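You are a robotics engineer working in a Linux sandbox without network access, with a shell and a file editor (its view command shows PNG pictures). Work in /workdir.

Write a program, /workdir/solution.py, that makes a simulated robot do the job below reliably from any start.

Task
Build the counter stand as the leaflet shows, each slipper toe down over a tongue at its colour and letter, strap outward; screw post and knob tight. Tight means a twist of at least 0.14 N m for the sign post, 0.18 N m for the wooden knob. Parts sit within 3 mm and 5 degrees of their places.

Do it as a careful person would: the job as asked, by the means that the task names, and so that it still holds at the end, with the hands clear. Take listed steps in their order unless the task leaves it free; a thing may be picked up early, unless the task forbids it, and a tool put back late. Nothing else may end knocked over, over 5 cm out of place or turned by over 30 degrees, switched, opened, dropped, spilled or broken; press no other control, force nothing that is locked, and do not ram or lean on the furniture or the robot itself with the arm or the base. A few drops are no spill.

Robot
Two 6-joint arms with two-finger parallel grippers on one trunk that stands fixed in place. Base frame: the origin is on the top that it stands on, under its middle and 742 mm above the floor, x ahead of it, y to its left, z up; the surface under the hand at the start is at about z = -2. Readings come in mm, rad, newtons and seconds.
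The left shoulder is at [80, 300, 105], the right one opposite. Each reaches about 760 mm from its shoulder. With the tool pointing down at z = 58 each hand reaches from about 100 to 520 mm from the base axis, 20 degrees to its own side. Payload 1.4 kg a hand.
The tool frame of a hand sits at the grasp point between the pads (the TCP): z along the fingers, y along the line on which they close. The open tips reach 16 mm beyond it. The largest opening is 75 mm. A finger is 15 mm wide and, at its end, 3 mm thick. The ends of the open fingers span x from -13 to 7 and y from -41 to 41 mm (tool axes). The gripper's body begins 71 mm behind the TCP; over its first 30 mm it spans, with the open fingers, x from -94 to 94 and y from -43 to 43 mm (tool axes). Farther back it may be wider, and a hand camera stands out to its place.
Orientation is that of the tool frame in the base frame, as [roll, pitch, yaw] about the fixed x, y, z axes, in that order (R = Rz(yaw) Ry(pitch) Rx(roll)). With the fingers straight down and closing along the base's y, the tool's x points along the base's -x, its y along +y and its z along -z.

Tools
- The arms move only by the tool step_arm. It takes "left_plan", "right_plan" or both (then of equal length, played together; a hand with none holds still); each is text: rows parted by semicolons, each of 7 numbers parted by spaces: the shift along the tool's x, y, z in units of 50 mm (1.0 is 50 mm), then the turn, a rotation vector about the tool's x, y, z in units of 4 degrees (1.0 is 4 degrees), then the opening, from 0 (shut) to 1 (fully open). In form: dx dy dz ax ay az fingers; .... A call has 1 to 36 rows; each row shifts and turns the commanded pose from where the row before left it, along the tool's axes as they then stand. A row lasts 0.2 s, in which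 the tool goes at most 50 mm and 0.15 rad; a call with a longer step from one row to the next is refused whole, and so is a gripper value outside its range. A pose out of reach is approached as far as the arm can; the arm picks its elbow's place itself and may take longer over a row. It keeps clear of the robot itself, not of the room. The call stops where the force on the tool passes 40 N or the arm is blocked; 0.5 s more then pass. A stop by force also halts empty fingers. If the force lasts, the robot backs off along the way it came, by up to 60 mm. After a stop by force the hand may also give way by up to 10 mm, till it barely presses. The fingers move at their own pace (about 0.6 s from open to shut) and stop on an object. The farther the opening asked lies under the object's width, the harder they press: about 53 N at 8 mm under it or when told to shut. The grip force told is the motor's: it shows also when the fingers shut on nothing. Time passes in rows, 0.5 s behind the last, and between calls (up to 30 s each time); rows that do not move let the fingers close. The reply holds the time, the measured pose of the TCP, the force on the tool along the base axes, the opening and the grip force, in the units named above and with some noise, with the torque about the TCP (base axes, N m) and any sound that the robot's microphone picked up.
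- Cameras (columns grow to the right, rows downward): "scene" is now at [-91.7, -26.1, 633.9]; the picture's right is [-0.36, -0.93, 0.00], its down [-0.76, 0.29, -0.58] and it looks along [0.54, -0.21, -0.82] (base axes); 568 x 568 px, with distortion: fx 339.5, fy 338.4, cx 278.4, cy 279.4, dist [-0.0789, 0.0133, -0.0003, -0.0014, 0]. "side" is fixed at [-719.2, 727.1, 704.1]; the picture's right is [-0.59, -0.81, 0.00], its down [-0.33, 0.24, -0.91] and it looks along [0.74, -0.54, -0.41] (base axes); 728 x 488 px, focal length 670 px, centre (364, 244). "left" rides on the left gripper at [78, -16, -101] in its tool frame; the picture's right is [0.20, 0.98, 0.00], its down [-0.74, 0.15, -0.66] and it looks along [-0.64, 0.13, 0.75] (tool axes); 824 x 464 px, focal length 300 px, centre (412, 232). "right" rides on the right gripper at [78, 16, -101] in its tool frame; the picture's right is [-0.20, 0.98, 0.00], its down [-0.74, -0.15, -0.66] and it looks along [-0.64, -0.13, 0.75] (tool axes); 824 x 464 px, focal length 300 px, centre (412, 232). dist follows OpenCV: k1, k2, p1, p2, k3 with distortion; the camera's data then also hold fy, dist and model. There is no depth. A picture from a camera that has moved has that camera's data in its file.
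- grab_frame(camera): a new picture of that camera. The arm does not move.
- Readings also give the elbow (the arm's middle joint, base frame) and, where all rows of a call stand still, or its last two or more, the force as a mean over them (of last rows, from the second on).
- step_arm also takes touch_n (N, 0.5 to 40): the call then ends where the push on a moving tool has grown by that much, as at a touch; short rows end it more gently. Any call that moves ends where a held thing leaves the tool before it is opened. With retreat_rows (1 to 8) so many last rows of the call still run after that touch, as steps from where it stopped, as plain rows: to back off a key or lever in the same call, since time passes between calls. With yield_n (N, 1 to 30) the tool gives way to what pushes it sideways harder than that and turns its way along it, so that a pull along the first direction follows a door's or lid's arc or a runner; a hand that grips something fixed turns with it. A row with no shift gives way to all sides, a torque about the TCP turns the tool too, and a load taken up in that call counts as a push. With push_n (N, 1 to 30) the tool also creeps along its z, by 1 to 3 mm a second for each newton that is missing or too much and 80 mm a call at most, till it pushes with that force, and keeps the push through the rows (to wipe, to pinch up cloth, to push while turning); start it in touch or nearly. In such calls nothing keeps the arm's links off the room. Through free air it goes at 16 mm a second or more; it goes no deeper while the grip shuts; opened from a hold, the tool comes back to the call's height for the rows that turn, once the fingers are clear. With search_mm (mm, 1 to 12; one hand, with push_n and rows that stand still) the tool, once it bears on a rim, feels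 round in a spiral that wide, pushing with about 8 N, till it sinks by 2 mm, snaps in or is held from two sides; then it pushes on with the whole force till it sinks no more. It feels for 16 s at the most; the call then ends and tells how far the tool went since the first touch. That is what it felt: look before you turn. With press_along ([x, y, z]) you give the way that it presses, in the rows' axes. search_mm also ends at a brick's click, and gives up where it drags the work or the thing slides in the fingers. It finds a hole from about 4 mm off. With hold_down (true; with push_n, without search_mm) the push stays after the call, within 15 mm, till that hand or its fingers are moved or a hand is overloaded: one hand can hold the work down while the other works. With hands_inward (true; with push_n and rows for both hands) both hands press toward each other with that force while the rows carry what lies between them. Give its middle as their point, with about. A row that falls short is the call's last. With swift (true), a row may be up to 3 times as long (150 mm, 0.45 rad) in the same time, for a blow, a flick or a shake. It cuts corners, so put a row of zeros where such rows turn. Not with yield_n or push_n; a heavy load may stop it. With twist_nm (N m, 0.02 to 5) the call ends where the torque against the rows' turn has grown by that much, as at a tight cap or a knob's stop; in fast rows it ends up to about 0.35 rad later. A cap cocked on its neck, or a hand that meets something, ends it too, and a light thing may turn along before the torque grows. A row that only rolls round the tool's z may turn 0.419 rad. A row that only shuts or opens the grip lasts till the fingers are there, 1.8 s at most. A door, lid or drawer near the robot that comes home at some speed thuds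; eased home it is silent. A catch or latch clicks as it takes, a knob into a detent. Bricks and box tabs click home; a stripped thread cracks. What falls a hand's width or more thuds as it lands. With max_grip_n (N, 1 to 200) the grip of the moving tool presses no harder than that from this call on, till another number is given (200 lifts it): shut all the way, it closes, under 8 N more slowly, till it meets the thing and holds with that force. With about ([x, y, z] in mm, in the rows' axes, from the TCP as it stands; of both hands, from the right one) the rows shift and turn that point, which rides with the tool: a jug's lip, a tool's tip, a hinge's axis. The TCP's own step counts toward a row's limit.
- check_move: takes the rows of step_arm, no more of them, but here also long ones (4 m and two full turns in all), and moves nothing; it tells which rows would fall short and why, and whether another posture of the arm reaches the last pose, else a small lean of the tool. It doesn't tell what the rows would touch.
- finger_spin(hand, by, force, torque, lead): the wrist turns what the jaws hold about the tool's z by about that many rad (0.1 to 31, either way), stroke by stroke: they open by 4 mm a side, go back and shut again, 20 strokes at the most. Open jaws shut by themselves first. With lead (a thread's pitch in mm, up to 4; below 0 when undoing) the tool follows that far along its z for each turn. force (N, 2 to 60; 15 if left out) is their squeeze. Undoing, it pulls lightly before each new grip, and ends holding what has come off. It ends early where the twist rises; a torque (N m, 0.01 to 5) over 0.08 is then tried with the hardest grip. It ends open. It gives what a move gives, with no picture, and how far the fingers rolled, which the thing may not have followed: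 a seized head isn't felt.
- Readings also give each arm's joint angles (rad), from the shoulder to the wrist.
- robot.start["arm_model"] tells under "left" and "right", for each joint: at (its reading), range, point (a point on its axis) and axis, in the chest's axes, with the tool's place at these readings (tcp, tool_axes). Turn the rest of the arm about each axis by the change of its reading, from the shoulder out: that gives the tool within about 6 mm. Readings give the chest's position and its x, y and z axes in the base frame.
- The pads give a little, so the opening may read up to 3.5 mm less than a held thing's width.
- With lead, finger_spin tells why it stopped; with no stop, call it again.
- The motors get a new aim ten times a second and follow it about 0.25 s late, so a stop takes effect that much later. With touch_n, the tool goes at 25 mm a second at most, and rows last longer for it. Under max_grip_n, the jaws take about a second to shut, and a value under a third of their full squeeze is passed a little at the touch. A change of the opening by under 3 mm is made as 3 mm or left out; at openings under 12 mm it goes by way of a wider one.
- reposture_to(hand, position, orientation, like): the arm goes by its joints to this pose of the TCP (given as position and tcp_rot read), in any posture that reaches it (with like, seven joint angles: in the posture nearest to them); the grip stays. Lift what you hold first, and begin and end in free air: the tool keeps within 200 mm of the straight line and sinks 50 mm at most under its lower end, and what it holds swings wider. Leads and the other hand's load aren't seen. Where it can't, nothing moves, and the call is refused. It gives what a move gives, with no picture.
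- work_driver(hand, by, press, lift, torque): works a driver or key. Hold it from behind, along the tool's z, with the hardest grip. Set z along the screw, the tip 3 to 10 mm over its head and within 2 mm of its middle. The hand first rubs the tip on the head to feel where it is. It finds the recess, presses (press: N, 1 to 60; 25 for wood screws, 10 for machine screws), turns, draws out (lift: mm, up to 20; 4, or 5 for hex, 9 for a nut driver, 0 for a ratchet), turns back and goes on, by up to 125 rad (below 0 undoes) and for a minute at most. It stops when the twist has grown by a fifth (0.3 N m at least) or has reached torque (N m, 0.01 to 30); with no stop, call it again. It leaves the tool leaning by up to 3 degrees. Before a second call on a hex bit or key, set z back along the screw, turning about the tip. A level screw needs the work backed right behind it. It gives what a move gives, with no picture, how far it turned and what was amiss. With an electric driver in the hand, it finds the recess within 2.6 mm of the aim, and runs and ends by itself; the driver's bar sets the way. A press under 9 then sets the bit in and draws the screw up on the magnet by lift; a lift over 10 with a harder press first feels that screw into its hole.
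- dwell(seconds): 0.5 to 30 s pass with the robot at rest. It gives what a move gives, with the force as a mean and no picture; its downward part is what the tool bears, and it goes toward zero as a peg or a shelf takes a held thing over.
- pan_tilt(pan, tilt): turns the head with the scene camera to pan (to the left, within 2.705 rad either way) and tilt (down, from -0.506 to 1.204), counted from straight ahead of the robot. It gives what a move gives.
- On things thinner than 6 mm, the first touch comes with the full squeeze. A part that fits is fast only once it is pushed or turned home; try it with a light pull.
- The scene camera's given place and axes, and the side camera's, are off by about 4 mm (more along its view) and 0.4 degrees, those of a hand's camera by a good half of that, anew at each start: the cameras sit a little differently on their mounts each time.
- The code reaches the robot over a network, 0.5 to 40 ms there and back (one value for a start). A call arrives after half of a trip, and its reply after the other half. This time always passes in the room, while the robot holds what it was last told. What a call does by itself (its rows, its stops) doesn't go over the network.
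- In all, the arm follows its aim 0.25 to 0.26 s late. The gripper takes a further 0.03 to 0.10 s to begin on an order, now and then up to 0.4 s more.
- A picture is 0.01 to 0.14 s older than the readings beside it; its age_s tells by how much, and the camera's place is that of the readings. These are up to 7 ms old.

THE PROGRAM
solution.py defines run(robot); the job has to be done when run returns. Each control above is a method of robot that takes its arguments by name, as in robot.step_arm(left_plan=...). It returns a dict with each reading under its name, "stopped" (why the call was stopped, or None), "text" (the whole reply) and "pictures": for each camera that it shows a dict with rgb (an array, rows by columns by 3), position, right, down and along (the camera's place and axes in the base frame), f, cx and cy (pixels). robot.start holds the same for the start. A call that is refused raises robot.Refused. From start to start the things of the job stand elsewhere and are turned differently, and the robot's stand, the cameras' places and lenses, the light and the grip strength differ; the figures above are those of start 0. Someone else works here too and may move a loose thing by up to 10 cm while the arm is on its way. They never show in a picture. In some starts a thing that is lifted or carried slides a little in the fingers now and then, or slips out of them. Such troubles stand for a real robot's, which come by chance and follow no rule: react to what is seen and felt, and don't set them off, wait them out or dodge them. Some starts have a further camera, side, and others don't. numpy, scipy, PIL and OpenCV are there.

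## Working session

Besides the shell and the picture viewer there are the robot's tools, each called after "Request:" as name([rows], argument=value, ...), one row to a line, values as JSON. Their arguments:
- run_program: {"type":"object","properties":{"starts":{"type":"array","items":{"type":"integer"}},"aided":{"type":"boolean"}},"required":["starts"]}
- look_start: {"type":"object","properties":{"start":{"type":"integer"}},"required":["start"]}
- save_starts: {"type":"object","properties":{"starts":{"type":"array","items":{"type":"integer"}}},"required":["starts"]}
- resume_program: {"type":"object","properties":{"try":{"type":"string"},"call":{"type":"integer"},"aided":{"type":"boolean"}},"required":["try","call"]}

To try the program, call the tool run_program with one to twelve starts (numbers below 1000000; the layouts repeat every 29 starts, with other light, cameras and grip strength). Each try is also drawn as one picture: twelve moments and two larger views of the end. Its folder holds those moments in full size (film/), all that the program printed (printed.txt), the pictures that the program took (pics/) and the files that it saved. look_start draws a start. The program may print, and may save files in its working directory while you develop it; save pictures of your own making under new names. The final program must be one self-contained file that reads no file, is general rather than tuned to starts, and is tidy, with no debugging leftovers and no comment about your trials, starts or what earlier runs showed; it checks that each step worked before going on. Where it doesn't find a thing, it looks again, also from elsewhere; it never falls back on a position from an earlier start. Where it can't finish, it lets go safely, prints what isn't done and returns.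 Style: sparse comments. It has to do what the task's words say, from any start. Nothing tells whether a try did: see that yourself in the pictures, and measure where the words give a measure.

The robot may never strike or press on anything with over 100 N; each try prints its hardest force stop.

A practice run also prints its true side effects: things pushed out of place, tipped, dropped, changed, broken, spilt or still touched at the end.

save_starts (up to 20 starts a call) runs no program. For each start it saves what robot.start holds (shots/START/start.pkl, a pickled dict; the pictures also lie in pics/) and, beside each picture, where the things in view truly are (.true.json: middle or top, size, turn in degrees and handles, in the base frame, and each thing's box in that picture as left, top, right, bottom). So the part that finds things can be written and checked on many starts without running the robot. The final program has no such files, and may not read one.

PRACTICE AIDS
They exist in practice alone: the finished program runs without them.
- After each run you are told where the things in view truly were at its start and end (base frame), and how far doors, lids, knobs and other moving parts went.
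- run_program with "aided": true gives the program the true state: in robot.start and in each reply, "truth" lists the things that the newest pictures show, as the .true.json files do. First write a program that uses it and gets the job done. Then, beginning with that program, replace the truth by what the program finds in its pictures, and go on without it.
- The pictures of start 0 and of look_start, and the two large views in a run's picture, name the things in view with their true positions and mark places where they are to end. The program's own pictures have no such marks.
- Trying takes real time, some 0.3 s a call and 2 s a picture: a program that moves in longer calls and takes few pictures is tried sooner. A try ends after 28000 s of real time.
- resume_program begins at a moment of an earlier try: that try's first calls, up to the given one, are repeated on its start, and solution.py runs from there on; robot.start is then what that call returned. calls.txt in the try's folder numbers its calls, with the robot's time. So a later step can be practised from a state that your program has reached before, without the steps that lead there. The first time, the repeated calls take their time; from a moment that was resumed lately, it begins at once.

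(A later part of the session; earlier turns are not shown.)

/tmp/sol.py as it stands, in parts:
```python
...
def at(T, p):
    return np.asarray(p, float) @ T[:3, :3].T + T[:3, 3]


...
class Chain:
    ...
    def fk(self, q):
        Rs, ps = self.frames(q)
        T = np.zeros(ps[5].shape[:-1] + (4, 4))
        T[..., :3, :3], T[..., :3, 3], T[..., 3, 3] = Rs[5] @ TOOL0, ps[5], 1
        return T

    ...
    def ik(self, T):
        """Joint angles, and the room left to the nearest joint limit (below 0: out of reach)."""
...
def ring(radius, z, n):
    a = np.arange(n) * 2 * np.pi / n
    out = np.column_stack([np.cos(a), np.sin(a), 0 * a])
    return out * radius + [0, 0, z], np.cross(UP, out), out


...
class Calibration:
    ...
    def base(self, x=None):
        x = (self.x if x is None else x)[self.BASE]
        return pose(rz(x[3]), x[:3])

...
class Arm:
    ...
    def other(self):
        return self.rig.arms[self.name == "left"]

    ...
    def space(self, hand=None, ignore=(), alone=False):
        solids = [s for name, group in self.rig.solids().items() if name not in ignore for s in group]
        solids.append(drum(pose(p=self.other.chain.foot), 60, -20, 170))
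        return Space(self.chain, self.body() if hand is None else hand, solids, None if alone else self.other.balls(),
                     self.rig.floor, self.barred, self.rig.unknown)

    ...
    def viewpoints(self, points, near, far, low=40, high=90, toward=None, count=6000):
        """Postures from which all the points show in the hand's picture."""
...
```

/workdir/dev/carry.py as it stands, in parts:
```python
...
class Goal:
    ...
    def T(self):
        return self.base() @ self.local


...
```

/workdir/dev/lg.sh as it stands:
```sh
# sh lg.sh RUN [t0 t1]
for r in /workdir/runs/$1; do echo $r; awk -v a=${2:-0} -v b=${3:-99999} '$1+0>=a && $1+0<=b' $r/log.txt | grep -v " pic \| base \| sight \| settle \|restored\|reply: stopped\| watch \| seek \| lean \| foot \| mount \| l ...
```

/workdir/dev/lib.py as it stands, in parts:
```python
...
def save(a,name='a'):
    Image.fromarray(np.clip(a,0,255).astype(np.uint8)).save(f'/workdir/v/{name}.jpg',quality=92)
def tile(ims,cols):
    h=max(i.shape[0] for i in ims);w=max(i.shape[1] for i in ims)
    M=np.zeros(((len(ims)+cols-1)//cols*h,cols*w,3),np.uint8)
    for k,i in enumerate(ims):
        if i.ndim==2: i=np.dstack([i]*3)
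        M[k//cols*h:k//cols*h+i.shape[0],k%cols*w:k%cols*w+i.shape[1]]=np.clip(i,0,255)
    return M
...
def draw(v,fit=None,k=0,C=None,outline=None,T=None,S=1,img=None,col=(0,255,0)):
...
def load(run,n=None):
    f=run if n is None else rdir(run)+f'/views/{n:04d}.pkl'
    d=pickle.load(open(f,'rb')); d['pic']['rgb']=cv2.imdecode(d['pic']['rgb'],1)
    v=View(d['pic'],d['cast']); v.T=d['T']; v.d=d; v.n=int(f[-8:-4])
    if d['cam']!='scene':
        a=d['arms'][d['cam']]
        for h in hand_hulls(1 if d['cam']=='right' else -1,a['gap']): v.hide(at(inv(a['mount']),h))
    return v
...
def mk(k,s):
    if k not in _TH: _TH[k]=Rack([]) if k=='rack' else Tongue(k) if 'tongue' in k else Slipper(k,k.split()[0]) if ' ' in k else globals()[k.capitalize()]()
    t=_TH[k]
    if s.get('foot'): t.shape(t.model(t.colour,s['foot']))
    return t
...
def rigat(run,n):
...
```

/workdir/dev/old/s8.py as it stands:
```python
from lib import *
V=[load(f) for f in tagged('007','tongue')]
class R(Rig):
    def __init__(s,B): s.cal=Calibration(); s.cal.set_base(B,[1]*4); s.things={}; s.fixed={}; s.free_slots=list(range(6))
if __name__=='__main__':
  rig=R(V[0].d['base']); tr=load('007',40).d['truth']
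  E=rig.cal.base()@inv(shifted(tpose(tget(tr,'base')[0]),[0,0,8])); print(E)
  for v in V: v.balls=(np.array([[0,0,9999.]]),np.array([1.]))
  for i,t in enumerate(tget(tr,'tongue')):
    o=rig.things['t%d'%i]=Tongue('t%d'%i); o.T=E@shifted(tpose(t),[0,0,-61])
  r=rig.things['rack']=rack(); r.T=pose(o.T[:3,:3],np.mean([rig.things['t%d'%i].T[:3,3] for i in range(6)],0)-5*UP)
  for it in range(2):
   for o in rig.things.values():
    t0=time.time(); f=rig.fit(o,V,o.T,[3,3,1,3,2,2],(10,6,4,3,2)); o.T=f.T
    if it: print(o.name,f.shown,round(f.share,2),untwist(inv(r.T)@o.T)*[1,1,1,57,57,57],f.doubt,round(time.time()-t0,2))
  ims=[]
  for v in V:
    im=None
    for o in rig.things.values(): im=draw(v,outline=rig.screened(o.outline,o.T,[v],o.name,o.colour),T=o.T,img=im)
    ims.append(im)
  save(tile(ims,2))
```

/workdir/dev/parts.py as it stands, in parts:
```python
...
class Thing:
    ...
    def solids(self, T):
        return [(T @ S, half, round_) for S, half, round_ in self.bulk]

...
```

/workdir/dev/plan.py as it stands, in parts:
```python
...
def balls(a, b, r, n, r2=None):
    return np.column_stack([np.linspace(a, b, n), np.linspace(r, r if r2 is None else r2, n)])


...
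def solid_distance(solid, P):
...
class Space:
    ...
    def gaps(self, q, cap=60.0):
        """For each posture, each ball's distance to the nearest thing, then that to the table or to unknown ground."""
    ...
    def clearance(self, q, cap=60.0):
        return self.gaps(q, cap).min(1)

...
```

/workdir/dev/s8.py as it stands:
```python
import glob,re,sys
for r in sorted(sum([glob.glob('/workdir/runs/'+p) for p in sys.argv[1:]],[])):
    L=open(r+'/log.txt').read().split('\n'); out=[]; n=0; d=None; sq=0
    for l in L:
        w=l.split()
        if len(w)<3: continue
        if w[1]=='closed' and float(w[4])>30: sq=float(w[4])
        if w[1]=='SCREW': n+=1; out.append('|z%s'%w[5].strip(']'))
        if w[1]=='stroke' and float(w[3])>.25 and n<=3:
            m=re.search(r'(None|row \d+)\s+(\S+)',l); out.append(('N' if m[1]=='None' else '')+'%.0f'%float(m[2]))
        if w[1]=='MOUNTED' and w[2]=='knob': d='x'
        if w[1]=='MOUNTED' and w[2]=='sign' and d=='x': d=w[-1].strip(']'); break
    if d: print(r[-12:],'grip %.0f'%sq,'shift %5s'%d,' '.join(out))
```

```bash
cd /workdir; grep TROUBLE runs/059*/log.txt | cut -c1-170; grep -h ALONG runs/059*/log.txt | awk '{print $3"/"$4}' | tr '\n' ' '; echo; grep "SIGN AT END" runs/05[69]*/log.txt | sed 's,runs/,,; s,/log.txt:[0-9. ]*SIGN AT END,,' | tr '\n' ' '; echo; awk '/CHECKPOINT.*the sign cpu/{f=1} f' runs/059_start237/log.txt | grep "sign off\|MOUNTED sign\|stroke\|SIGN AT\|SCREW\|CHECKP" | cut -c1-120;  awk '/CHECKPOINT.*straight/{f=1} f' runs/059_start242/log.txt | grep "lean?\|ROCK\|RETAKE\|CHECKP" | cut -c1-110
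```

```text
runs/059_start232/log.txt: 585.9 TROUBLE the orange slipper 1 slipped out of the fingers
runs/059_start243/log.txt: 897.3 TROUBLE no clear way for the left arm
runs/059_start252/log.txt: 790.0 TROUBLE the orange slipper 2 does not go over its tongue
runs/059_start252/log.txt: 844.9 TROUBLE the orange slipper 2 does not go over its tongue
runs/059_start252/log.txt: 844.9 TROUBLE no room to put the orange slipper 2 down
runs/059_start254/log.txt:  89.0 TROUBLE the left hand's camera does not find the base
0.07/0.72 0.01/0.91 0.44/0.88 -0.01/0.96 0.17/0.93 -0.06/0.92 0.44/0.94 0.15/0.94 0.18/0.89 0.28/0.86 0.80/0.88 0.12/0.93 0.06/0.96 0.36/0.96 0.37/0.93 0.35/0.96 -0.01/0.94 0.23/0.77 -0.16/0.74 0.36/0.95 0.26/0.93 0.14/0.47 0.25/0.91 0.08/0.98 0.28/0.89 0.08/0.59 0.19/0.68 0.08/0.95 0.22/0.93 -0.02/0.91 0.16/0.78 0.60/0.95 0.49/0.98 -0.10/0.78 -0.12/0.62 0.19/0.36 0.05/0.73 -0.07/0.85 0.08/0.97 0.08/0.95 0.12/0.96 0.19/0.89 0.29/0.93 -0.03/0.84 0.51/0.87 0.75/0.95 0.35/0.91 0.04/0.92 -0.09/0.96 
056_start218 -0.50 056_start219 0.82 056_start221 -0.22 056_start222 3.02 056_start223 0.78 056_start224 -0.79 056_start226 -0.07 056_start227 1.38 056_start228 0.96 056_start229 -0.47 059_start231 -1.25 059_start232 1.87 059_start233 1.77 059_start237 -3.72 059_start239 0.71 059_start242 1.03 059_start243 -1.52 059_start249 -0.25 059_start252 1.12 059_start254 0.92 
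1311.6 CHECKPOINT 697 the sign cpu 94
1408.7 MOUNTED sign [0.33 -0.00 0.82 -0.46 0.05 0.22]
1408.7 sign off -0.78 0.00
1408.7 CHECKPOINT 749 the knob cpu 103
1568.9 SCREW left [-0.97 0.00 -0.26] -0.97 -132.00 -258.00 -179.25 247.50
1585.9 stroke 0.00 0.21 None 125.93 29.70 [0.07 -0.14 0.04] [-7.2 -2.7 -3.2]
1601.6 stroke 0.35 0.21 None 126.03 29.50 [0.06 -0.24 0.06] [-7.3 -1.5 -4.9]
1616.8 stroke 0.70 0.21 None 126.02 29.40 [0.15 -0.09 0.07] [-10.3 -3.5 -1.4]
1633.1 stroke 1.05 0.21 None 126.02 29.50 [0.06 -0.12 0.04] [-7.1 -2.5 -0.4]
1649.6 stroke 1.40 0.21 None 125.89 29.50 [0.03 -0.10 0.10] [-6.7 -2.6 -4.7]
1665.6 stroke 1.75 0.21 None 125.92 29.30 [0.04 -0.14 0.13] [-6.8 -2.6 0.5]
1681.6 stroke 2.10 0.21 None 125.90 29.30 [-0.04 -0.09 0.04] [-7.3 -2.2 -3.4]
1697.3 stroke 2.45 0.21 None 126.00 29.30 [0.02 -0.15 0.06] [-5.3 -2.0 0.1]
1711.0 stroke 2.80 0.21 None 125.78 29.40 [0.07 -0.12 0.07] [-6.7 -2.3 -3.7]
1725.5 stroke 3.15 0.21 None 126.03 29.30 [-0.05 -0.16 0.08] [-7.9 -2.3 -4.8]
1740.7 stroke 3.50 0.21 None 126.12 29.30 [0.03 -0.08 0.08] [-6.8 -2.7 -1.8]
1756.1 stroke 3.85 0.21 None 125.86 29.40 [0.09 -0.31 0.04] [-8.7 -1.9 -4.0]
1771.8 stroke 4.20 0.21 None 125.90 29.50 [0.07 -0.11 0.07] [-6.5 -3.4 -2.6]
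1788.3 stroke 4.55 0.21 None 126.28 29.50 [0.07 -0.14 0.05] [-6.4 -2.5 -0.3]
1805.5 stroke 4.90 0.21 None 125.80 29.50 [0.04 -0.17 0.09] [-4.7 -2.3 -3.1]
1822.0 stroke 5.25 0.21 None 125.75 29.30 [0.05 -0.04 0.01] [-5.3 -2.2 -1.5]
1832.8 stroke 5.60 0.21 stopped in row 9  43.88 29.30 [0.08 -0.02 -0.02] [-2.2 1.3 -1.0]
1839.8 stroke 5.76 0.31 stopped in row 5  1.92 29.30 [0.10 -0.11 0.00] [-3.7 5.6 -2.6]
1845.7 stroke 5.76 0.31 stopped in row 4  0.48 29.40 [0.05 -0.11 -0.04] [-3.5 6.0 -4.7]
1850.3 stroke 5.76 0.23 stopped in row 3  0.38 29.30 [0.09 -0.19 -0.03] [-5.1 7.7 -5.6]
1856.7 MOUNTED sign [0.2 0.4 0.0 -0.1 -0.0 -3.3]
1856.7 sign off -6.02 0.00
1871.6 MOUNTED sign [-0.10 0.47 0.07 -0.24 -0.07 -0.12]
1871.6 sign off -0.32 0.27
1871.6 SCREW left [-0.97 0.00 -0.26] -0.97 -132.00 -258.00 -179.25 240.40
1882.2 stroke 0.00 0.21 stopped in row 4  2.60 29.30 [-0.06 -0.08 -0.19] [-5.4 8.1 -5.1]
1889.5 stroke 0.16 0.31 stopped in row 6  3.77 29.40 [0.13 -0.08 -0.02] [-3.3 3.8 -3.7]
1894.9 stroke 0.16 0.31 stopped in row 3  0.28 29.50 [-0.03 0.12 0.01] [0.50 0.10 -0.20]
1899.5 stroke 0.16 0.23 stopped in row 3  0.25 29.40 [-0.01 -0.16 -0.06] [-3.5 6.1 -0.9]
1905.8 MOUNTED sign [0.1 -0.3 -0.1 0.2 0.1 -5.6]
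1905.8 CHECKPOINT 959 setting the slippers straight cpu 134
2013.4 CHECKPOINT 1024 a last look at the sign cpu 147
2018.5 MOUNTED sign [-0.15 0.14 -0.28 0.11 0.03 -0.02]
2018.5 SIGN AT END -3.72
1960.7 CHECKPOINT 992 setting the slippers straight cpu 145
1966.1 lean? 0 89.19 0.92 mid 4.3 9.3 toe -2.2 -1.0 up -1.1 lean 4.6 7.3 yaw 0.1  true 
1971.1 lean? 1 121.16 0.96 mid 9.4 8.9 toe -1.2 -1.2 up -0.3 lean 7.7 7.1 yaw -0.6  true 
1975.1 lean? 2 137.34 0.82 mid -9.0 9.1 toe 4.2 -1.9 up 0.0 lean -9.8 7.7 yaw 1.5  true 
1978.3 lean? 3 150.56 0.98 mid -2.6 10.1 toe -0.4 -1.0 up 0.0 lean -1.4 7.9 yaw -0.7  true 
1989.1 lean? 4 100.38 0.84 mid -12.6 7.8 toe 4.0 -3.0 up -1.3 lean -11.5 7.9 yaw -1.6  true 
1993.1 lean? 5 147.96 0.91 mid 12.2 7.4 toe -5.8 -1.2 up -1.4 lean 14.0 5.5 yaw -5.6  true 
1999.6 RETAKE right 0.00 18.40 11.51
2027.4 RETAKE left 0.00 54.00 -7.43
2049.1 RETAKE right 0.00 55.50 -10.57
2064.4 ROCK 5 right 1 [0.55 0.69 -0.46] [7.0 2.0 16.0] -2.36
2094.3 lean? 0 92.78 0.85 mid 5.3 9.9 toe -1.1 -1.5 up -1.8 lean 4.7 8.1 yaw -0.7  true 
2098.7 lean? 1 119.41 0.86 mid 1.2 10.2 toe -0.7 2.3 up -0.7 lean 1.1 5.6 yaw 1.1  true 
2103.7 lean? 2 129.77 0.89 mid -6.5 10.2 toe -1.9 2.2 up 0.3 lean -3.1 5.7 yaw -1.0  true 
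2107.8 lean? 3 156.44 0.95 mid -2.5 9.5 toe -0.3 -1.4 up -0.1 lean -1.4 7.7 yaw -0.9  true 
2113.0 lean? 4 132.77 0.93 mid 0.0 10.6 toe 2.4 1.3 up 0.8 lean -2.0 6.5 yaw 1.5  true 
2119.7 lean? 5 131.73 0.91 mid 11.4 9.1 toe -5.8 0.7 up -2.5 lean 13.7 5.2 yaw -6.6  true 
2119.7 ROCK 5 right 1 [0.59 0.64 -0.49] [7.0 2.0 16.0] -2.36
2144.9 lean? 0 102.29 0.81 mid 6.2 9.2 toe 0.0 -2.2 up -1.2 lean 4.6 8.1 yaw -1.2  true 
2148.8 lean? 4 133.93 0.96 mid -0.0 9.8 toe 2.6 1.4 up -1.5 lean -1.9 5.9 yaw 0.2  true 
2151.4 lean? 5 135.24 0.92 mid 12.6 7.8 toe -4.6 -0.4 up -1.1 lean 13.7 5.1 yaw -6.3  true 
2151.4 ROCK 5 right 1 [0.60 0.66 -0.46] [0.0 -2.0 15.4] -1.85
2172.4 lean? 0 84.90 0.82 mid 5.4 9.8 toe -0.9 -2.1 up -1.5 lean 4.6 8.4 yaw -0.8  true 
2175.8 lean? 4 129.24 0.92 mid -0.8 10.0 toe 1.6 1.3 up -0.6 lean -1.6 6.2 yaw -0.6  true 
2178.6 lean? 5 110.64 0.69 mid 13.2 7.1 toe -5.0 -3.2 up 0.4 lean 13.3 7.2 yaw -1.1  true 
2188.9 lean? 5 48.84 0.51 mid 11.3 4.8 toe -3.3 2.0 up -3.2 lean 10.9 1.7 yaw -3.1  true 
2194.9 lean? 5 97.85 0.70 mid 11.7 7.8 toe -3.1 -2.2 up -2.4 lean 11.5 6.7 yaw -4.2  true 
2194.9 CHECKPOINT 1134 a last look at the sign cpu 165
```

View /workdir/runs/059_start252/film.png

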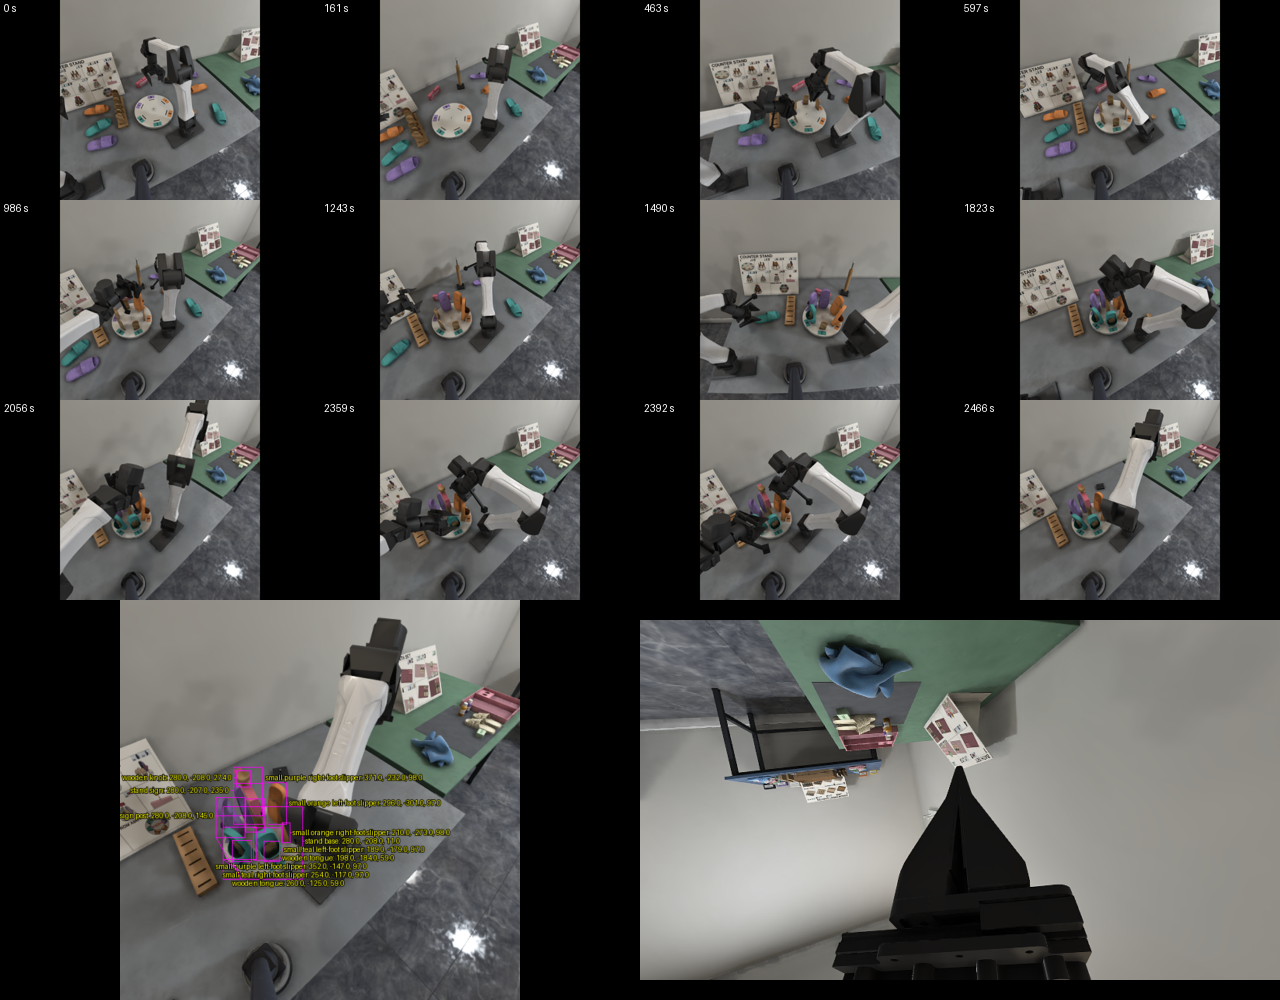

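```bash
cd /workdir; python3 dev/s8.py '05[69]*' | cut -c1-150; cd dev; sed -n '/    def arc/,/    def find_turn/p' job.py | sed -n '1,30p;65,122p'
```

```text
056_start218 grip 53 shift  -1.1 |z-0.71 10 6 |z-0.26 2 1
056_start219 grip 59 shift  0.91 |z-0.71 9 0 |z-0.26 4 0
056_start221 grip 51 shift  0.16 |z-0.71 9 1 |z-0.26 4 1
056_start222 grip 56 shift  0.55 |z-0.71 14 2 |z-0.26 4 0
056_start223 grip 51 shift -0.32 |z-0.71 N30 N30 16 1 |z-0.26 2 -0
056_start224 grip 50 shift -0.82 |z-0.71 N29 N28 11 2 |z-0.26 2 4
056_start226 grip 51 shift -0.84 |z-0.71 14 8 |z-0.26 4 0
056_start227 grip 56 shift -0.55 |z-0.71 11 1 |z-0.26 2 0
056_start228 grip 54 shift -0.29 |z-0.71 15 1 |z-0.26 4 1
056_start229 grip 50 shift  -0.4 |z-0.71 12 4 |z-0.26 7 0
059_start231 grip 51 shift  0.76 |z-0.71 27 1 |z-0.26 2 1
059_start232 grip 53 shift -0.07 |z-0.71 17 2 |z-0.26 2 0
059_start233 grip 51 shift  0.02 |z-0.71 23 4 |z-0.26 6 1
059_start237 grip 58 shift  -3.3 |z-0.71 15 1 |z-0.26 2 0
059_start239 grip 54 shift -0.38 |z-0.71 14 4 |z-0.26 2 0
059_start242 grip 52 shift -0.73 |z-0.71 12 1 |z-0.26 4 0
059_start243 grip 54 shift  -1.1 |z-0.71 14 -0 |z-0.26 3 1
059_start249 grip 53 shift  0.59 |z-0.71 12 0 |z-0.26 2 2
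059_start252 grip 52 shift   0.0 |z-0.71 N29 N29 12 6 |z-0.26 3 -0
059_start254 grip 56 shift  -0.2 |z-0.71 17 1 |z-0.26 2 0
    def arc(self, arm, thing, A, G, gap, widest=True):
        """The widest or the nearest range of turns about the axis of A through which the arm can carry the grasp G."""
        angles = np.arange(-360, 361, 6) * DEG
        turns = np.tile(np.eye(4), (len(angles), 1, 1))
        turns[:, :3, :3] = spin(2, angles)
        q, room = arm.chain.ik(A @ turns @ G)
        ok = room > (0.12 if widest else 0.03)
        if ok.any():
            ok[ok] = arm.space(hand_balls(gap, 9), [thing.name], True).clearance(q[ok], 14) > (12 if widest else 9)
        runs, count = ndimage.label(ok)
        spans = [angles[runs == k + 1] for k in range(count)]
        span = max(spans, key=lambda a: len(a) if widest else -np.abs(a).min(), default=[0.0])
        return span[-1], span[0]

    def swing(self, arm, A, G, to, pace=0.135, **options):
        """Carry the grasp round the axis of A to that angle; tells why it stopped, and the angle reached."""
        def angle():
            return arm.turned + wrap(heading((inv(A) @ arm.T @ inv(G))[:3, 0]) - arm.turned)

        start = angle()
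        shares = eased(abs(to - start), pace, 5 if options else 2)
        stop = arm.through([A @ pose(rz(start + (to - start) * s)) @ G for s in shares], **options)
        arm.turned = (start + to) / 2
        arm.turned = angle()
        return stop, arm.turned

    def make_room(self, arm, A, G, hi, lo):
        self.give_way(arm, arm.chain.ik(np.array([A @ pose(rz(a)) @ G for a in np.linspace(hi, lo, 12)]))[0], 30)

    def goals(self, thing):
    def wrench(self, thing, A, height):
        """The arm and grasp with the longest stroke round the thing, that stroke, and the angle and way to come in at.
        A deep grasp is preferred, since it bears more torque."""
        options, width = [], thing.widths[0]
        for arm, depth, (G, _, _) in product(self.rig.arms, (9, 4), fan([0, 0, height], [0, 1, 0], -UP, thing.swings, width)):
            G = G @ pose(p=depth * UP)
            hi, lo = self.arc(arm, thing, A, G, width + 18)
            angles = np.linspace(hi, lo, 9)
            cost, ways = price(arm, thing, np.array([A @ pose(rz(a)) @ G for a in angles]), np.full(9, width + 8), 0)
            k = cost.argmin()
            options.append((cost[k] / 20 + (lo - hi) * (0.55 + depth / 20), arm, G, hi, lo, angles[k], ways[k]))
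        best = min(options, key=lambda option: option[0])
        if best[0] > -20 * DEG:
            raise Trouble("no room to turn the %s" % thing.name)
        return best[1:]

    def screw(self, thing, home, height, torque, firm):
        """Run the thing down in quick strokes, tighten it slowly till it is firm, and try whether it stands the torque."""
        rig, gap = self.rig, thing.widths[0] + 18
        start = at(inv(self.stand()), thing.T[:3, 3])[2]
        arm, G, hi, lo, entry, way = self.wrench(thing, self.stand(z=home + 1), height)
        note("SCREW", arm.name, G[:3, 2], G[2, 0], hi / DEG, lo / DEG, entry / DEG, start)
        A = self.stand(z=start)
        self.make_room(arm, A, G, hi, lo)
        self.set_jaws(arm, gap)
        arm.turned = entry
        self.approach(arm, A @ pose(rz(entry)) @ G, way)
        rig.loosen(thing, *thing.play)
        rig.observe([arm], thing)
        arm.line(self.stand(z=start) @ pose(rz(entry)) @ G, 10)

        def stroke(length, pace, limit):
            self.swing(arm, A, G, hi)
            arm.learn()
            arm.grip(200, 2)
            if abs(arm.gap - thing.widths[0]) > 6:
                raise Trouble("the fingers miss the %s" % thing.name)
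            stop, reached = self.swing(arm, A, G, max(hi - length, lo), pace, twist_nm=limit)
            note("stroke", turns, limit, stop and stop[:17], (hi - reached) / DEG, arm.gap, arm.torque, arm.force)
            arm.jaws(gap)
            return "torque" in (stop or ""), hi - reached

        turns, tight = 0.0, False
        while not tight and turns < 10:
            A = self.stand(z=max(home, start - 1.25 * turns))
            stopped, angle = stroke(np.pi, 0.135, torque + 0.03)
            turns += max(angle, 1) / (2 * np.pi)
            if stopped:
                for limit in (firm, firm, torque + 0.05):
                    stopped, angle = stroke(30 * DEG, 0.03, limit)
                tight = stopped and angle < 12 * DEG
        self.swing(arm, A, G, entry)
        self.withdraw(arm, way)
        rig.cal.shake_base(2)
        self.mount(thing, self.stand(z=home))
        if not tight or at(inv(self.stand()), thing.T[:3, 3])[2] > home + 2.5:
            raise Trouble("the %s does not get tight" % thing.name)
```

```bash
cd /workdir/dev; sh lg.sh 059_start252 680 900 | grep -v "CHECKPOINT\|SLID" | cut -c1-110; awk '$1+0>=70 && $1+0<=90' ../runs/059_start254/log.txt | cut -c1-120 | tail -22;  sed -n '/    def calibrate/,/^$/p;/    def sight_base/,/^$/p' arm.py
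```

```text
/workdir/runs/059_start252
 681.1 closed 17.30 18.40 10.30 [0.2 -0.9 -2.0] [-0.92 0.06 0.15 0.09 -0.18 -0.59]
 718.9 threading [-6.5 -3.9 1.2] [1.9 -1.6 1.8]
 718.9 threaded [15.9 -8.6 0.8]
 738.0 threading [-15.9 -17.1 4.0] [1.0 -1.0 4.8]
 738.0 threaded [2.3 -20.9 4.3]
 756.5 threading [-8.7 -11.6 -0.4] [0.6 -2.8 3.4]
 756.5 threaded [7.8 -15.4 2.2]
 775.8 threading [-9.7 -17.4 2.0] [1.5 -1.0 3.6]
 775.8 threaded [0.2 -20.5 4.4]
 787.1 threading [-6.5 -16.6 1.6] [0.2 -1.9 3.4]
 787.1 threaded [0.0 -20.2 4.7]
 790.0 TROUBLE the orange slipper 2 does not go over its tongue
 799.2 threading [-6.7 -16.7 0.9] [-1.0 -1.1 3.7]
 799.2 threaded [-1.1 -20.4 4.4]
 809.7 threading [-5.0 -16.9 0.7] [0.6 -1.7 4.2]
 809.7 threaded [-0.5 -19.9 3.8]
 820.2 threading [-4.2 -16.6 1.8] [0.6 -0.5 4.1]
 820.2 threaded [-0.4 -19.7 3.6]
 830.9 threading [-4.6 -16.8 -0.0] [0.3 -1.5 4.7]
 830.9 threaded [-0.9 -19.8 3.2]
 842.1 threading [-3.6 -17.7 0.7] [-0.1 -3.4 1.2]
 842.1 threaded [-3.0 -20.7 3.5]
 844.9 TROUBLE the orange slipper 2 does not go over its tongue
 844.9 TROUBLE no room to put the orange slipper 2 down
 844.9 PASS orange slipper 2 to left 98 [0.4 -16.0 18.5] [0.00 0.00 -1.00] 57.00 9.51 11.62
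 874.8 closed 51.50 57.00 5.70 [-2.4 3.2 -3.0] [-2.5 4.0 0.3 -1.4 -0.1 0.3]
 885.5 PASS orange slipper 2 to right 943 [10.3 -66.3 9.2] [-0.64 0.77 0.00] 18.40 4.48 6.50
  72.5   pic 38 right looking over the table
  72.5   base right True 292 0.96 [-0.07 -0.01 -0.01 0.01 -0.04 -0.01 0.08] 4.75
  79.9   pic 41 right looking over the table
  79.9   base right True 231 0.96 [-0.05 0.00 0.03 -0.03 -0.00 -0.00 0.06] 5.41
  87.6   pic 45 left looking over the table
  87.6 left mount 0.99 [-0.3 1.0 -0.2 0.0 -0.0 -0.0 0.0]
  89.0   pic 47 left looking over the table
  89.0 left mount 1.00 [-0.25 0.06 0.21 0.00 -0.00 -0.00 -0.06]
  89.0 CHECKPOINT 47 
  89.0 TROUBLE the left hand's camera does not find the base
    def sight_base(self, view, rough=False):
        guess, view.T = self.cal.base(), view.arm.camera()
        if rough:
            heights, turns = (range(-30, 31, 15), (-5, 0, 5)) if self.table is None else ([0], range(-30, 31, 5))
            found = max((seek_base(view, shifted(guess, z * UP), 120, np.multiply(turns, DEG)) for z in heights),
                        key=lambda match: match[0])[1]
            outline = self.screened(base_outline([]), guess, view, ["base"], None)
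            fits = [Fit(outline, view, T, variance([20, 20, 20, 5, 5, 5]), reach) for T in (guess, found) for reach in (12, 24)]
            guess = max(fits, key=lambda fit: fit.met).T
        prior = variance([5, 5, 5, 1, 1, 1] if rough else [2, 2, 2, 0.3, 0.3, 0.3])
        fit = Fit(self.screened(base_outline(self.free_slots), self.cal.base(), view, ["base"], None), view, guess, prior, 4)
        floor = variance([0.08] * 3 + [0.03] * 3)
        ok = fit.met > 25 and fit.share > 0.6 and self.update(view, self.cal.base, fit, floor, 45)
        if not ok and not rough and fit.shown > (25 if fit.share < 0.2 else 60):
            return self.sight_base(view, True)
        for far in (1, 30):
            if not ok and fit.met > 60 and fit.share > (0.68 if far == 1 else 0.8):
                self.cal.distrust(view.arm)
                self.cal.shake_base(far)
                ok = self.update(view, self.cal.base, fit, floor, 45)
        note("  base", view.arm.name, ok, round(fit.met), fit.share, fit.x * [1, 1, 1, 57, 57, 57, 1], getattr(self.cal, "surprise", 0))
        return ok

    def calibrate(self, arm, count=6):
        points, used = at(self.cal.base(), ring(70, 0, 6)[0]), []
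        for _ in range(count + 4):
            q, C = arm.viewpoints(points, 190, 420, 25, 90, count=20000)
            away = C[:, :3, 3] - self.cal.base()[:3, 3]
            cost = np.linalg.norm(away, axis=1) + 0.5 * np.hypot(away[:, 0], away[:, 1]) + 0.1 * travel(q, arm.q)
            if used:
                cost -= 130 * np.min([np.linalg.norm((q - u) * [1, 1.5, 1.5, 1, 1, 0.7], axis=1) for u in used], 0)
            if arm.take_best(q, cost, 45 if len(used) < 2 else 30) and self.sight_base(arm.look(), True):
                used.append(arm.q)
            if len(used) == count:
                break
        arm.set_limits()
        if len(used) < 3:
            raise Trouble("the %s hand's camera does not find the base" % arm.name)
```

```bash
cd /workdir/dev; grep CHECKPOINT ../runs/059_start243/log.txt | awk 'NF==3'; grep CHECKPOINT ../runs/059_start252/log.txt | awk 'NF==3'; awk '$1+0>=700 && $1+0<=740' ../runs/059_start252/log.txt | grep -v "base " | cut -c1-120
cat > q.py <<'E'
from lib import *
for run,n in (('059_start254',47),('056_start222',605),('056_start224',302)):
    rig,job=rigat(run,n)
    a=rig.arms[0]; print(run,a.q,a.chain.ik(a.chain.fk(a.q))[1],len(a.barred),a.other.q, a.held and a.held.name)
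    P,r=a.balls()
    print(sorted((round(float(min((solid_distance(s,P)-r).min() for s in g))),k) for k,g in rig.solids().items() if g)[:4], a.space().clearance(a.q), a.space().gaps(a.q).argmin())
    if n==47:
        print({k:(None if t.T is None else t.T[:3,3].round()) for k,t in rig.things.items() if 'tongue' not in k}, rig.fixed['bounds'])
        q,C=a.viewpoints(at(rig.cal.base(), ring(70, 0, 6)[0]), 190, 420, 25, 90, count=20000); print(len(q),(a.space().clearance(q[:500])>45).sum())
E
python3 q.py
```

```text
 897.3 CHECKPOINT 491 
 790.0 CHECKPOINT 435 
 844.9 CHECKPOINT 474 
 844.9 CHECKPOINT 474 
 701.2 watch 888 359 1.96
 704.4   pic 399 right the slipper at orange L
 704.4   pic 400 left the slipper at orange L
 704.4   sight tongue 5 right False 0 0.00 6 [0.00 0.00 0.00 0.00 0.00 0.00 0.00] 5.35
 704.4   sight tongue 5 left False 62 0.04 14 [-3.0 0.8 -0.0 -0.1 -0.0 -0.0 -0.0] 5.35
 704.4   sight orange slipper 2 right True 87 0.87 31 [3.4 -0.2 0.8 0.8 -0.3 -2.2 0.1] 0.82
 704.4   sight orange slipper 2 left False 152 0.31 18 [12.7 -0.6 -2.6 0.2 0.1 -3.4 -0.0] 0.82
 704.4 SLID orange slipper 2 [12.7 2.8 -12.8 1.8 -1.4 1.7] 0.67 0.67
 704.4   sight orange slipper 2 left True 145 0.94 23 [-0.4 0.3 -2.4 0.4 -0.6 -0.1 0.0] 1.85
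 704.4   sight orange slipper 2 right True 84 0.76 15 [-2.0 -3.0 0.3 -0.3 0.1 0.4 0.1] 3.24
 713.0   pic 402 right the slipper at orange L
 713.0   pic 403 left the slipper at orange L
 713.0   sight tongue 5 right False 0 0.00 6 [0.00 0.00 0.00 0.00 0.00 0.00 0.00] 3.24
 713.0   sight tongue 5 left False 60 0.04 9 [-1.9 0.3 0.2 -0.1 -0.0 -0.0 -0.0] 3.24
 713.0   sight orange slipper 2 right True 85 0.78 13 [-3.2 -0.1 -0.3 0.2 0.4 2.6 0.0] 2.21
 713.0   sight orange slipper 2 left True 146 0.90 12 [0.3 0.0 -1.2 0.1 0.0 -0.4 0.1] 1.31
 718.9 threading [-6.5 -3.9 1.2] [1.9 -1.6 1.8]
 718.9   pic 405 right the slipper at orange L
 718.9   pic 406 left the slipper at orange L
 718.9   sight tongue 5 right False 0 0.00 6 [0.00 0.00 0.00 0.00 0.00 0.00 0.00] 1.31
 718.9   sight tongue 5 left False 35 0.00 7 [-0.04 0.01 -0.00 -0.01 -0.00 -0.00 -0.00] 1.31
 718.9   sight orange slipper 2 right True 80 0.77 13 [6.3 -0.7 0.2 0.1 -1.2 -5.2 0.3] 5.48
 718.9   sight orange slipper 2 left False 125 0.12 11 [3.5 -0.9 -0.8 0.1 0.2 -0.6 0.1] 5.48
 718.9 SLID orange slipper 2 [-0.4 0.6 -2.8 -0.1 9.4 0.3] 0.69 0.69
 718.9   sight orange slipper 2 left True 111 0.89 22 [0.6 1.1 -0.9 -0.7 -0.6 -0.0 -0.0] 0.92
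 718.9   sight orange slipper 2 right True 75 0.80 11 [-0.5 -1.0 0.8 0.7 0.2 0.0 0.1] 2.82
 718.9 threaded [15.9 -8.6 0.8]
 731.9   pic 409 right the slipper at orange L
 731.9   pic 410 left the slipper at orange L
 731.9   sight tongue 5 right False 0 0.00 6 [0.00 0.00 0.00 0.00 0.00 0.00 0.00] 2.82
 731.9   sight tongue 5 left False 59 0.00 7 [-0.09 0.02 0.00 -0.02 -0.01 -0.00 -0.01] 2.82
 731.9   sight orange slipper 2 right True 74 0.80 10 [-1.4 -0.8 -0.2 0.0 -0.1 1.1 0.1] 1.47
 731.9   sight orange slipper 2 left True 135 0.89 11 [-0.13 -0.80 0.24 0.12 -0.06 -0.23 -0.05] 0.97
 738.0 threading [-15.9 -17.1 4.0] [1.0 -1.0 4.8]
 738.0   pic 412 right the slipper at orange L
 738.0   pic 413 left the slipper at orange L
 738.0   sight tongue 5 right False 0 0.00 6 [0.00 0.00 0.00 0.00 0.00 0.00 0.00] 0.97
 738.0   sight tongue 5 left False 55 0.00 7 [-0.03 0.01 -0.00 -0.01 -0.00 -0.00 -0.00] 0.97
 738.0   sight orange slipper 2 right True 73 0.70 10 [4.2 0.2 -0.4 -0.7 -0.5 -3.2 0.1] 5.38
 738.0   sight orange slipper 2 left False 112 0.12 11 [3.3 -0.6 -0.4 0.1 0.2 -0.6 0.1] 5.38
 738.0 SLID orange slipper 2 [1.4 0.2 -1.7 -0.0 9.7 1.0] 0.65 0.65
 738.0   sight orange slipper 2 left True 111 0.86 22 [-0.2 -2.5 0.5 0.4 -0.3 0.1 -0.0] 1.68
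 738.0   sight orange slipper 2 right True 67 0.73 13 [0.2 2.0 -0.7 -0.6 0.3 -0.1 -0.2] 4.12
 738.0 threaded [2.3 -20.9 4.3]
059_start254 [ 1.19 -0.49  1.49  1.2   0.02 -0.01] 0.3151599507311087 0 [-1.19 -0.5   1.5   1.2  -0.01  0.01] None
[(36, 'tongue 1'), (44, 'feet'), (76, 'tongue 2'), (81, 'plates')] [36.05] 0
{'rack': array([240., 325.,   2.]), 'purple slipper 1': array([ 550., -242.,    2.]), 'purple slipper 2': array([ 97., 530.,   2.]), 'teal slipper 1': array([ 147., -162.,    2.]), 'teal slipper 2': array([244., 475.,   2.]), 'orange slipper 1': array([ 335., -293.,    2.]), 'orange slipper 2': array([370., 479.,   2.]), 'sign': array([501., 146.,   2.]), 'post': array([538.,   1.,  16.]), 'knob': array([ 332., -144.,    2.]), 'leaflet': array([429., 497.,   2.])} [(array([[  1.  ,   0.  ,   0.  , 809.96],
       [  0.  ,   1.  ,   0.  ,   0.  ],
       [  0.  ,   0.  ,   1.  , 400.  ],
       [  0.  ,   0.  ,   0.  ,   1.  ]]), array([ 100., 1200.,  600.]), False), (array([[   1.  ,    0.  ,    0.  ,  400.  ],
       [   0.  ,    1.  ,    0.  , 1203.63],
       [   0.  ,    0.  ,    1.  ,    0.  ],
       [   0.  ,    0.  ,    0.  ,    1.  ]]), array([800., 300., 120.]), False), (array([[   1.  ,    0.  ,    0.  ,  400.  ],
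       [   0.  ,    1.  ,    0.  , 1433.63],
       [   0.  ,    0.  ,    1.  ,    0.  ],
       [   0.  ,    0.  ,    0.  ,    1.  ]]), array([800., 300., 900.]), False), (array([[   1.,    0.,    0.,  400.],
       [   0.,    1.,    0., -870.],
       [   0.,    0.,    1.,    0.],
       [   0.,    0.,    0.,    1.]]), array([800., 300., 120.]), False), (array([[    1.,     0.,     0.,   400.],
       [    0.,     1.,     0., -1100.],
       [    0.,     0.,     1.,     0.],
       [    0.,     0.,     0.,     1.]]), array([800., 300., 900.]), False)]
1247 0
056_start222 [-1.07 -0.23  2.63 -1.05  0.66 -1.43] 0.3501978412113034 0 [ 0.18  0.04  2.06 -0.54  0.97  1.41] None
[(36, 'orange slipper 2'), (48, 'feet'), (70, 'orange slipper 1'), (85, 'plates')] [-1.32] 47
056_start224 [ 0.14  0.61  1.07  1.46  0.18 -1.22] 0.024460317957524458 0 [-1.2  -0.49  1.49  1.2  -0.    0.  ] None
[(2, 'tongue 5'), (42, 'feet'), (60, 'tongue 3'), (69, 'tongue 4')] [2.39] 48
```

```bash
cd /workdir/dev; grep "sight tongue 5\|MOUNTED tongue 5" ../runs/059_start252/log.txt | grep -v "False 0 " | awk '$1<720 || $1>845' | tail -14 | cut -c1-120
cat > q.py <<'E'
from lib import *
ims=[]
for n in (402,403,412,413):
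    v=load('059_start252',n); im=None
    for k,c in (('tongue 5',(0,255,0)),('orange slipper 2',(0,0,255))):
        s=v.d['things'][k]; t=mk(k,s); T=v.d['arms'][s['hand']]['T']@s['grip'] if s['hand'] else s['T']
        im=draw(v,outline=t.outline,T=T,img=im,col=c)
    ims.append(im)
save(cv2.resize(tile(ims,2),None,fx=.9,fy=.9))
E
python3 q.py
```

```text
 389.9   sight tongue 5 left True 67 0.86 14 [1.0 -1.8 -0.1 0.0 0.0 -0.1 -0.1] 0.85
 408.9   sight tongue 5 left True 67 0.91 22 [-0.04 -0.28 0.58 -0.28 -0.30 -0.08 0.02] 0.46
 408.9   sight tongue 5 right True 59 0.93 22 [1.9 2.4 -0.9 0.0 -0.0 0.7 -0.2] 2.62
 411.1   sight tongue 5 left True 65 0.90 9 [0.3 -1.4 -0.1 -0.8 -0.2 -0.0 -0.0] 0.81
 411.1   sight tongue 5 right True 72 0.92 13 [-0.2 1.7 -0.6 0.7 0.1 -0.0 -0.2] 1.93
 430.1   sight tongue 5 left True 84 0.85 15 [0.14 -0.12 0.19 0.26 -0.06 -0.07 -0.18] 0.61
 430.1   sight tongue 5 right True 65 0.96 12 [0.17 -0.11 -0.10 -0.66 0.07 0.83 -0.45] 3.57
 430.1 MOUNTED tongue 5 [0.18 -0.09 0.13 -0.34 -0.04 0.41]
 704.4   sight tongue 5 left False 62 0.04 14 [-3.0 0.8 -0.0 -0.1 -0.0 -0.0 -0.0] 5.35
 713.0   sight tongue 5 left False 60 0.04 9 [-1.9 0.3 0.2 -0.1 -0.0 -0.0 -0.0] 3.24
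 718.9   sight tongue 5 left False 35 0.00 7 [-0.04 0.01 -0.00 -0.01 -0.00 -0.00 -0.00] 1.31
 935.6   sight tongue 5 left True 76 0.85 8 [-0.2 -0.0 -0.6 1.9 0.5 0.0 -0.6] 8.18
 937.5   sight tongue 5 left True 79 0.86 6 [-0.31 0.08 -0.36 0.39 -0.06 0.03 -0.61] 6.64
 943.6   sight tongue 5 left True 44 0.78 6 [-0.13 0.02 -0.10 0.26 -0.08 0.05 -0.49] 3.09
```

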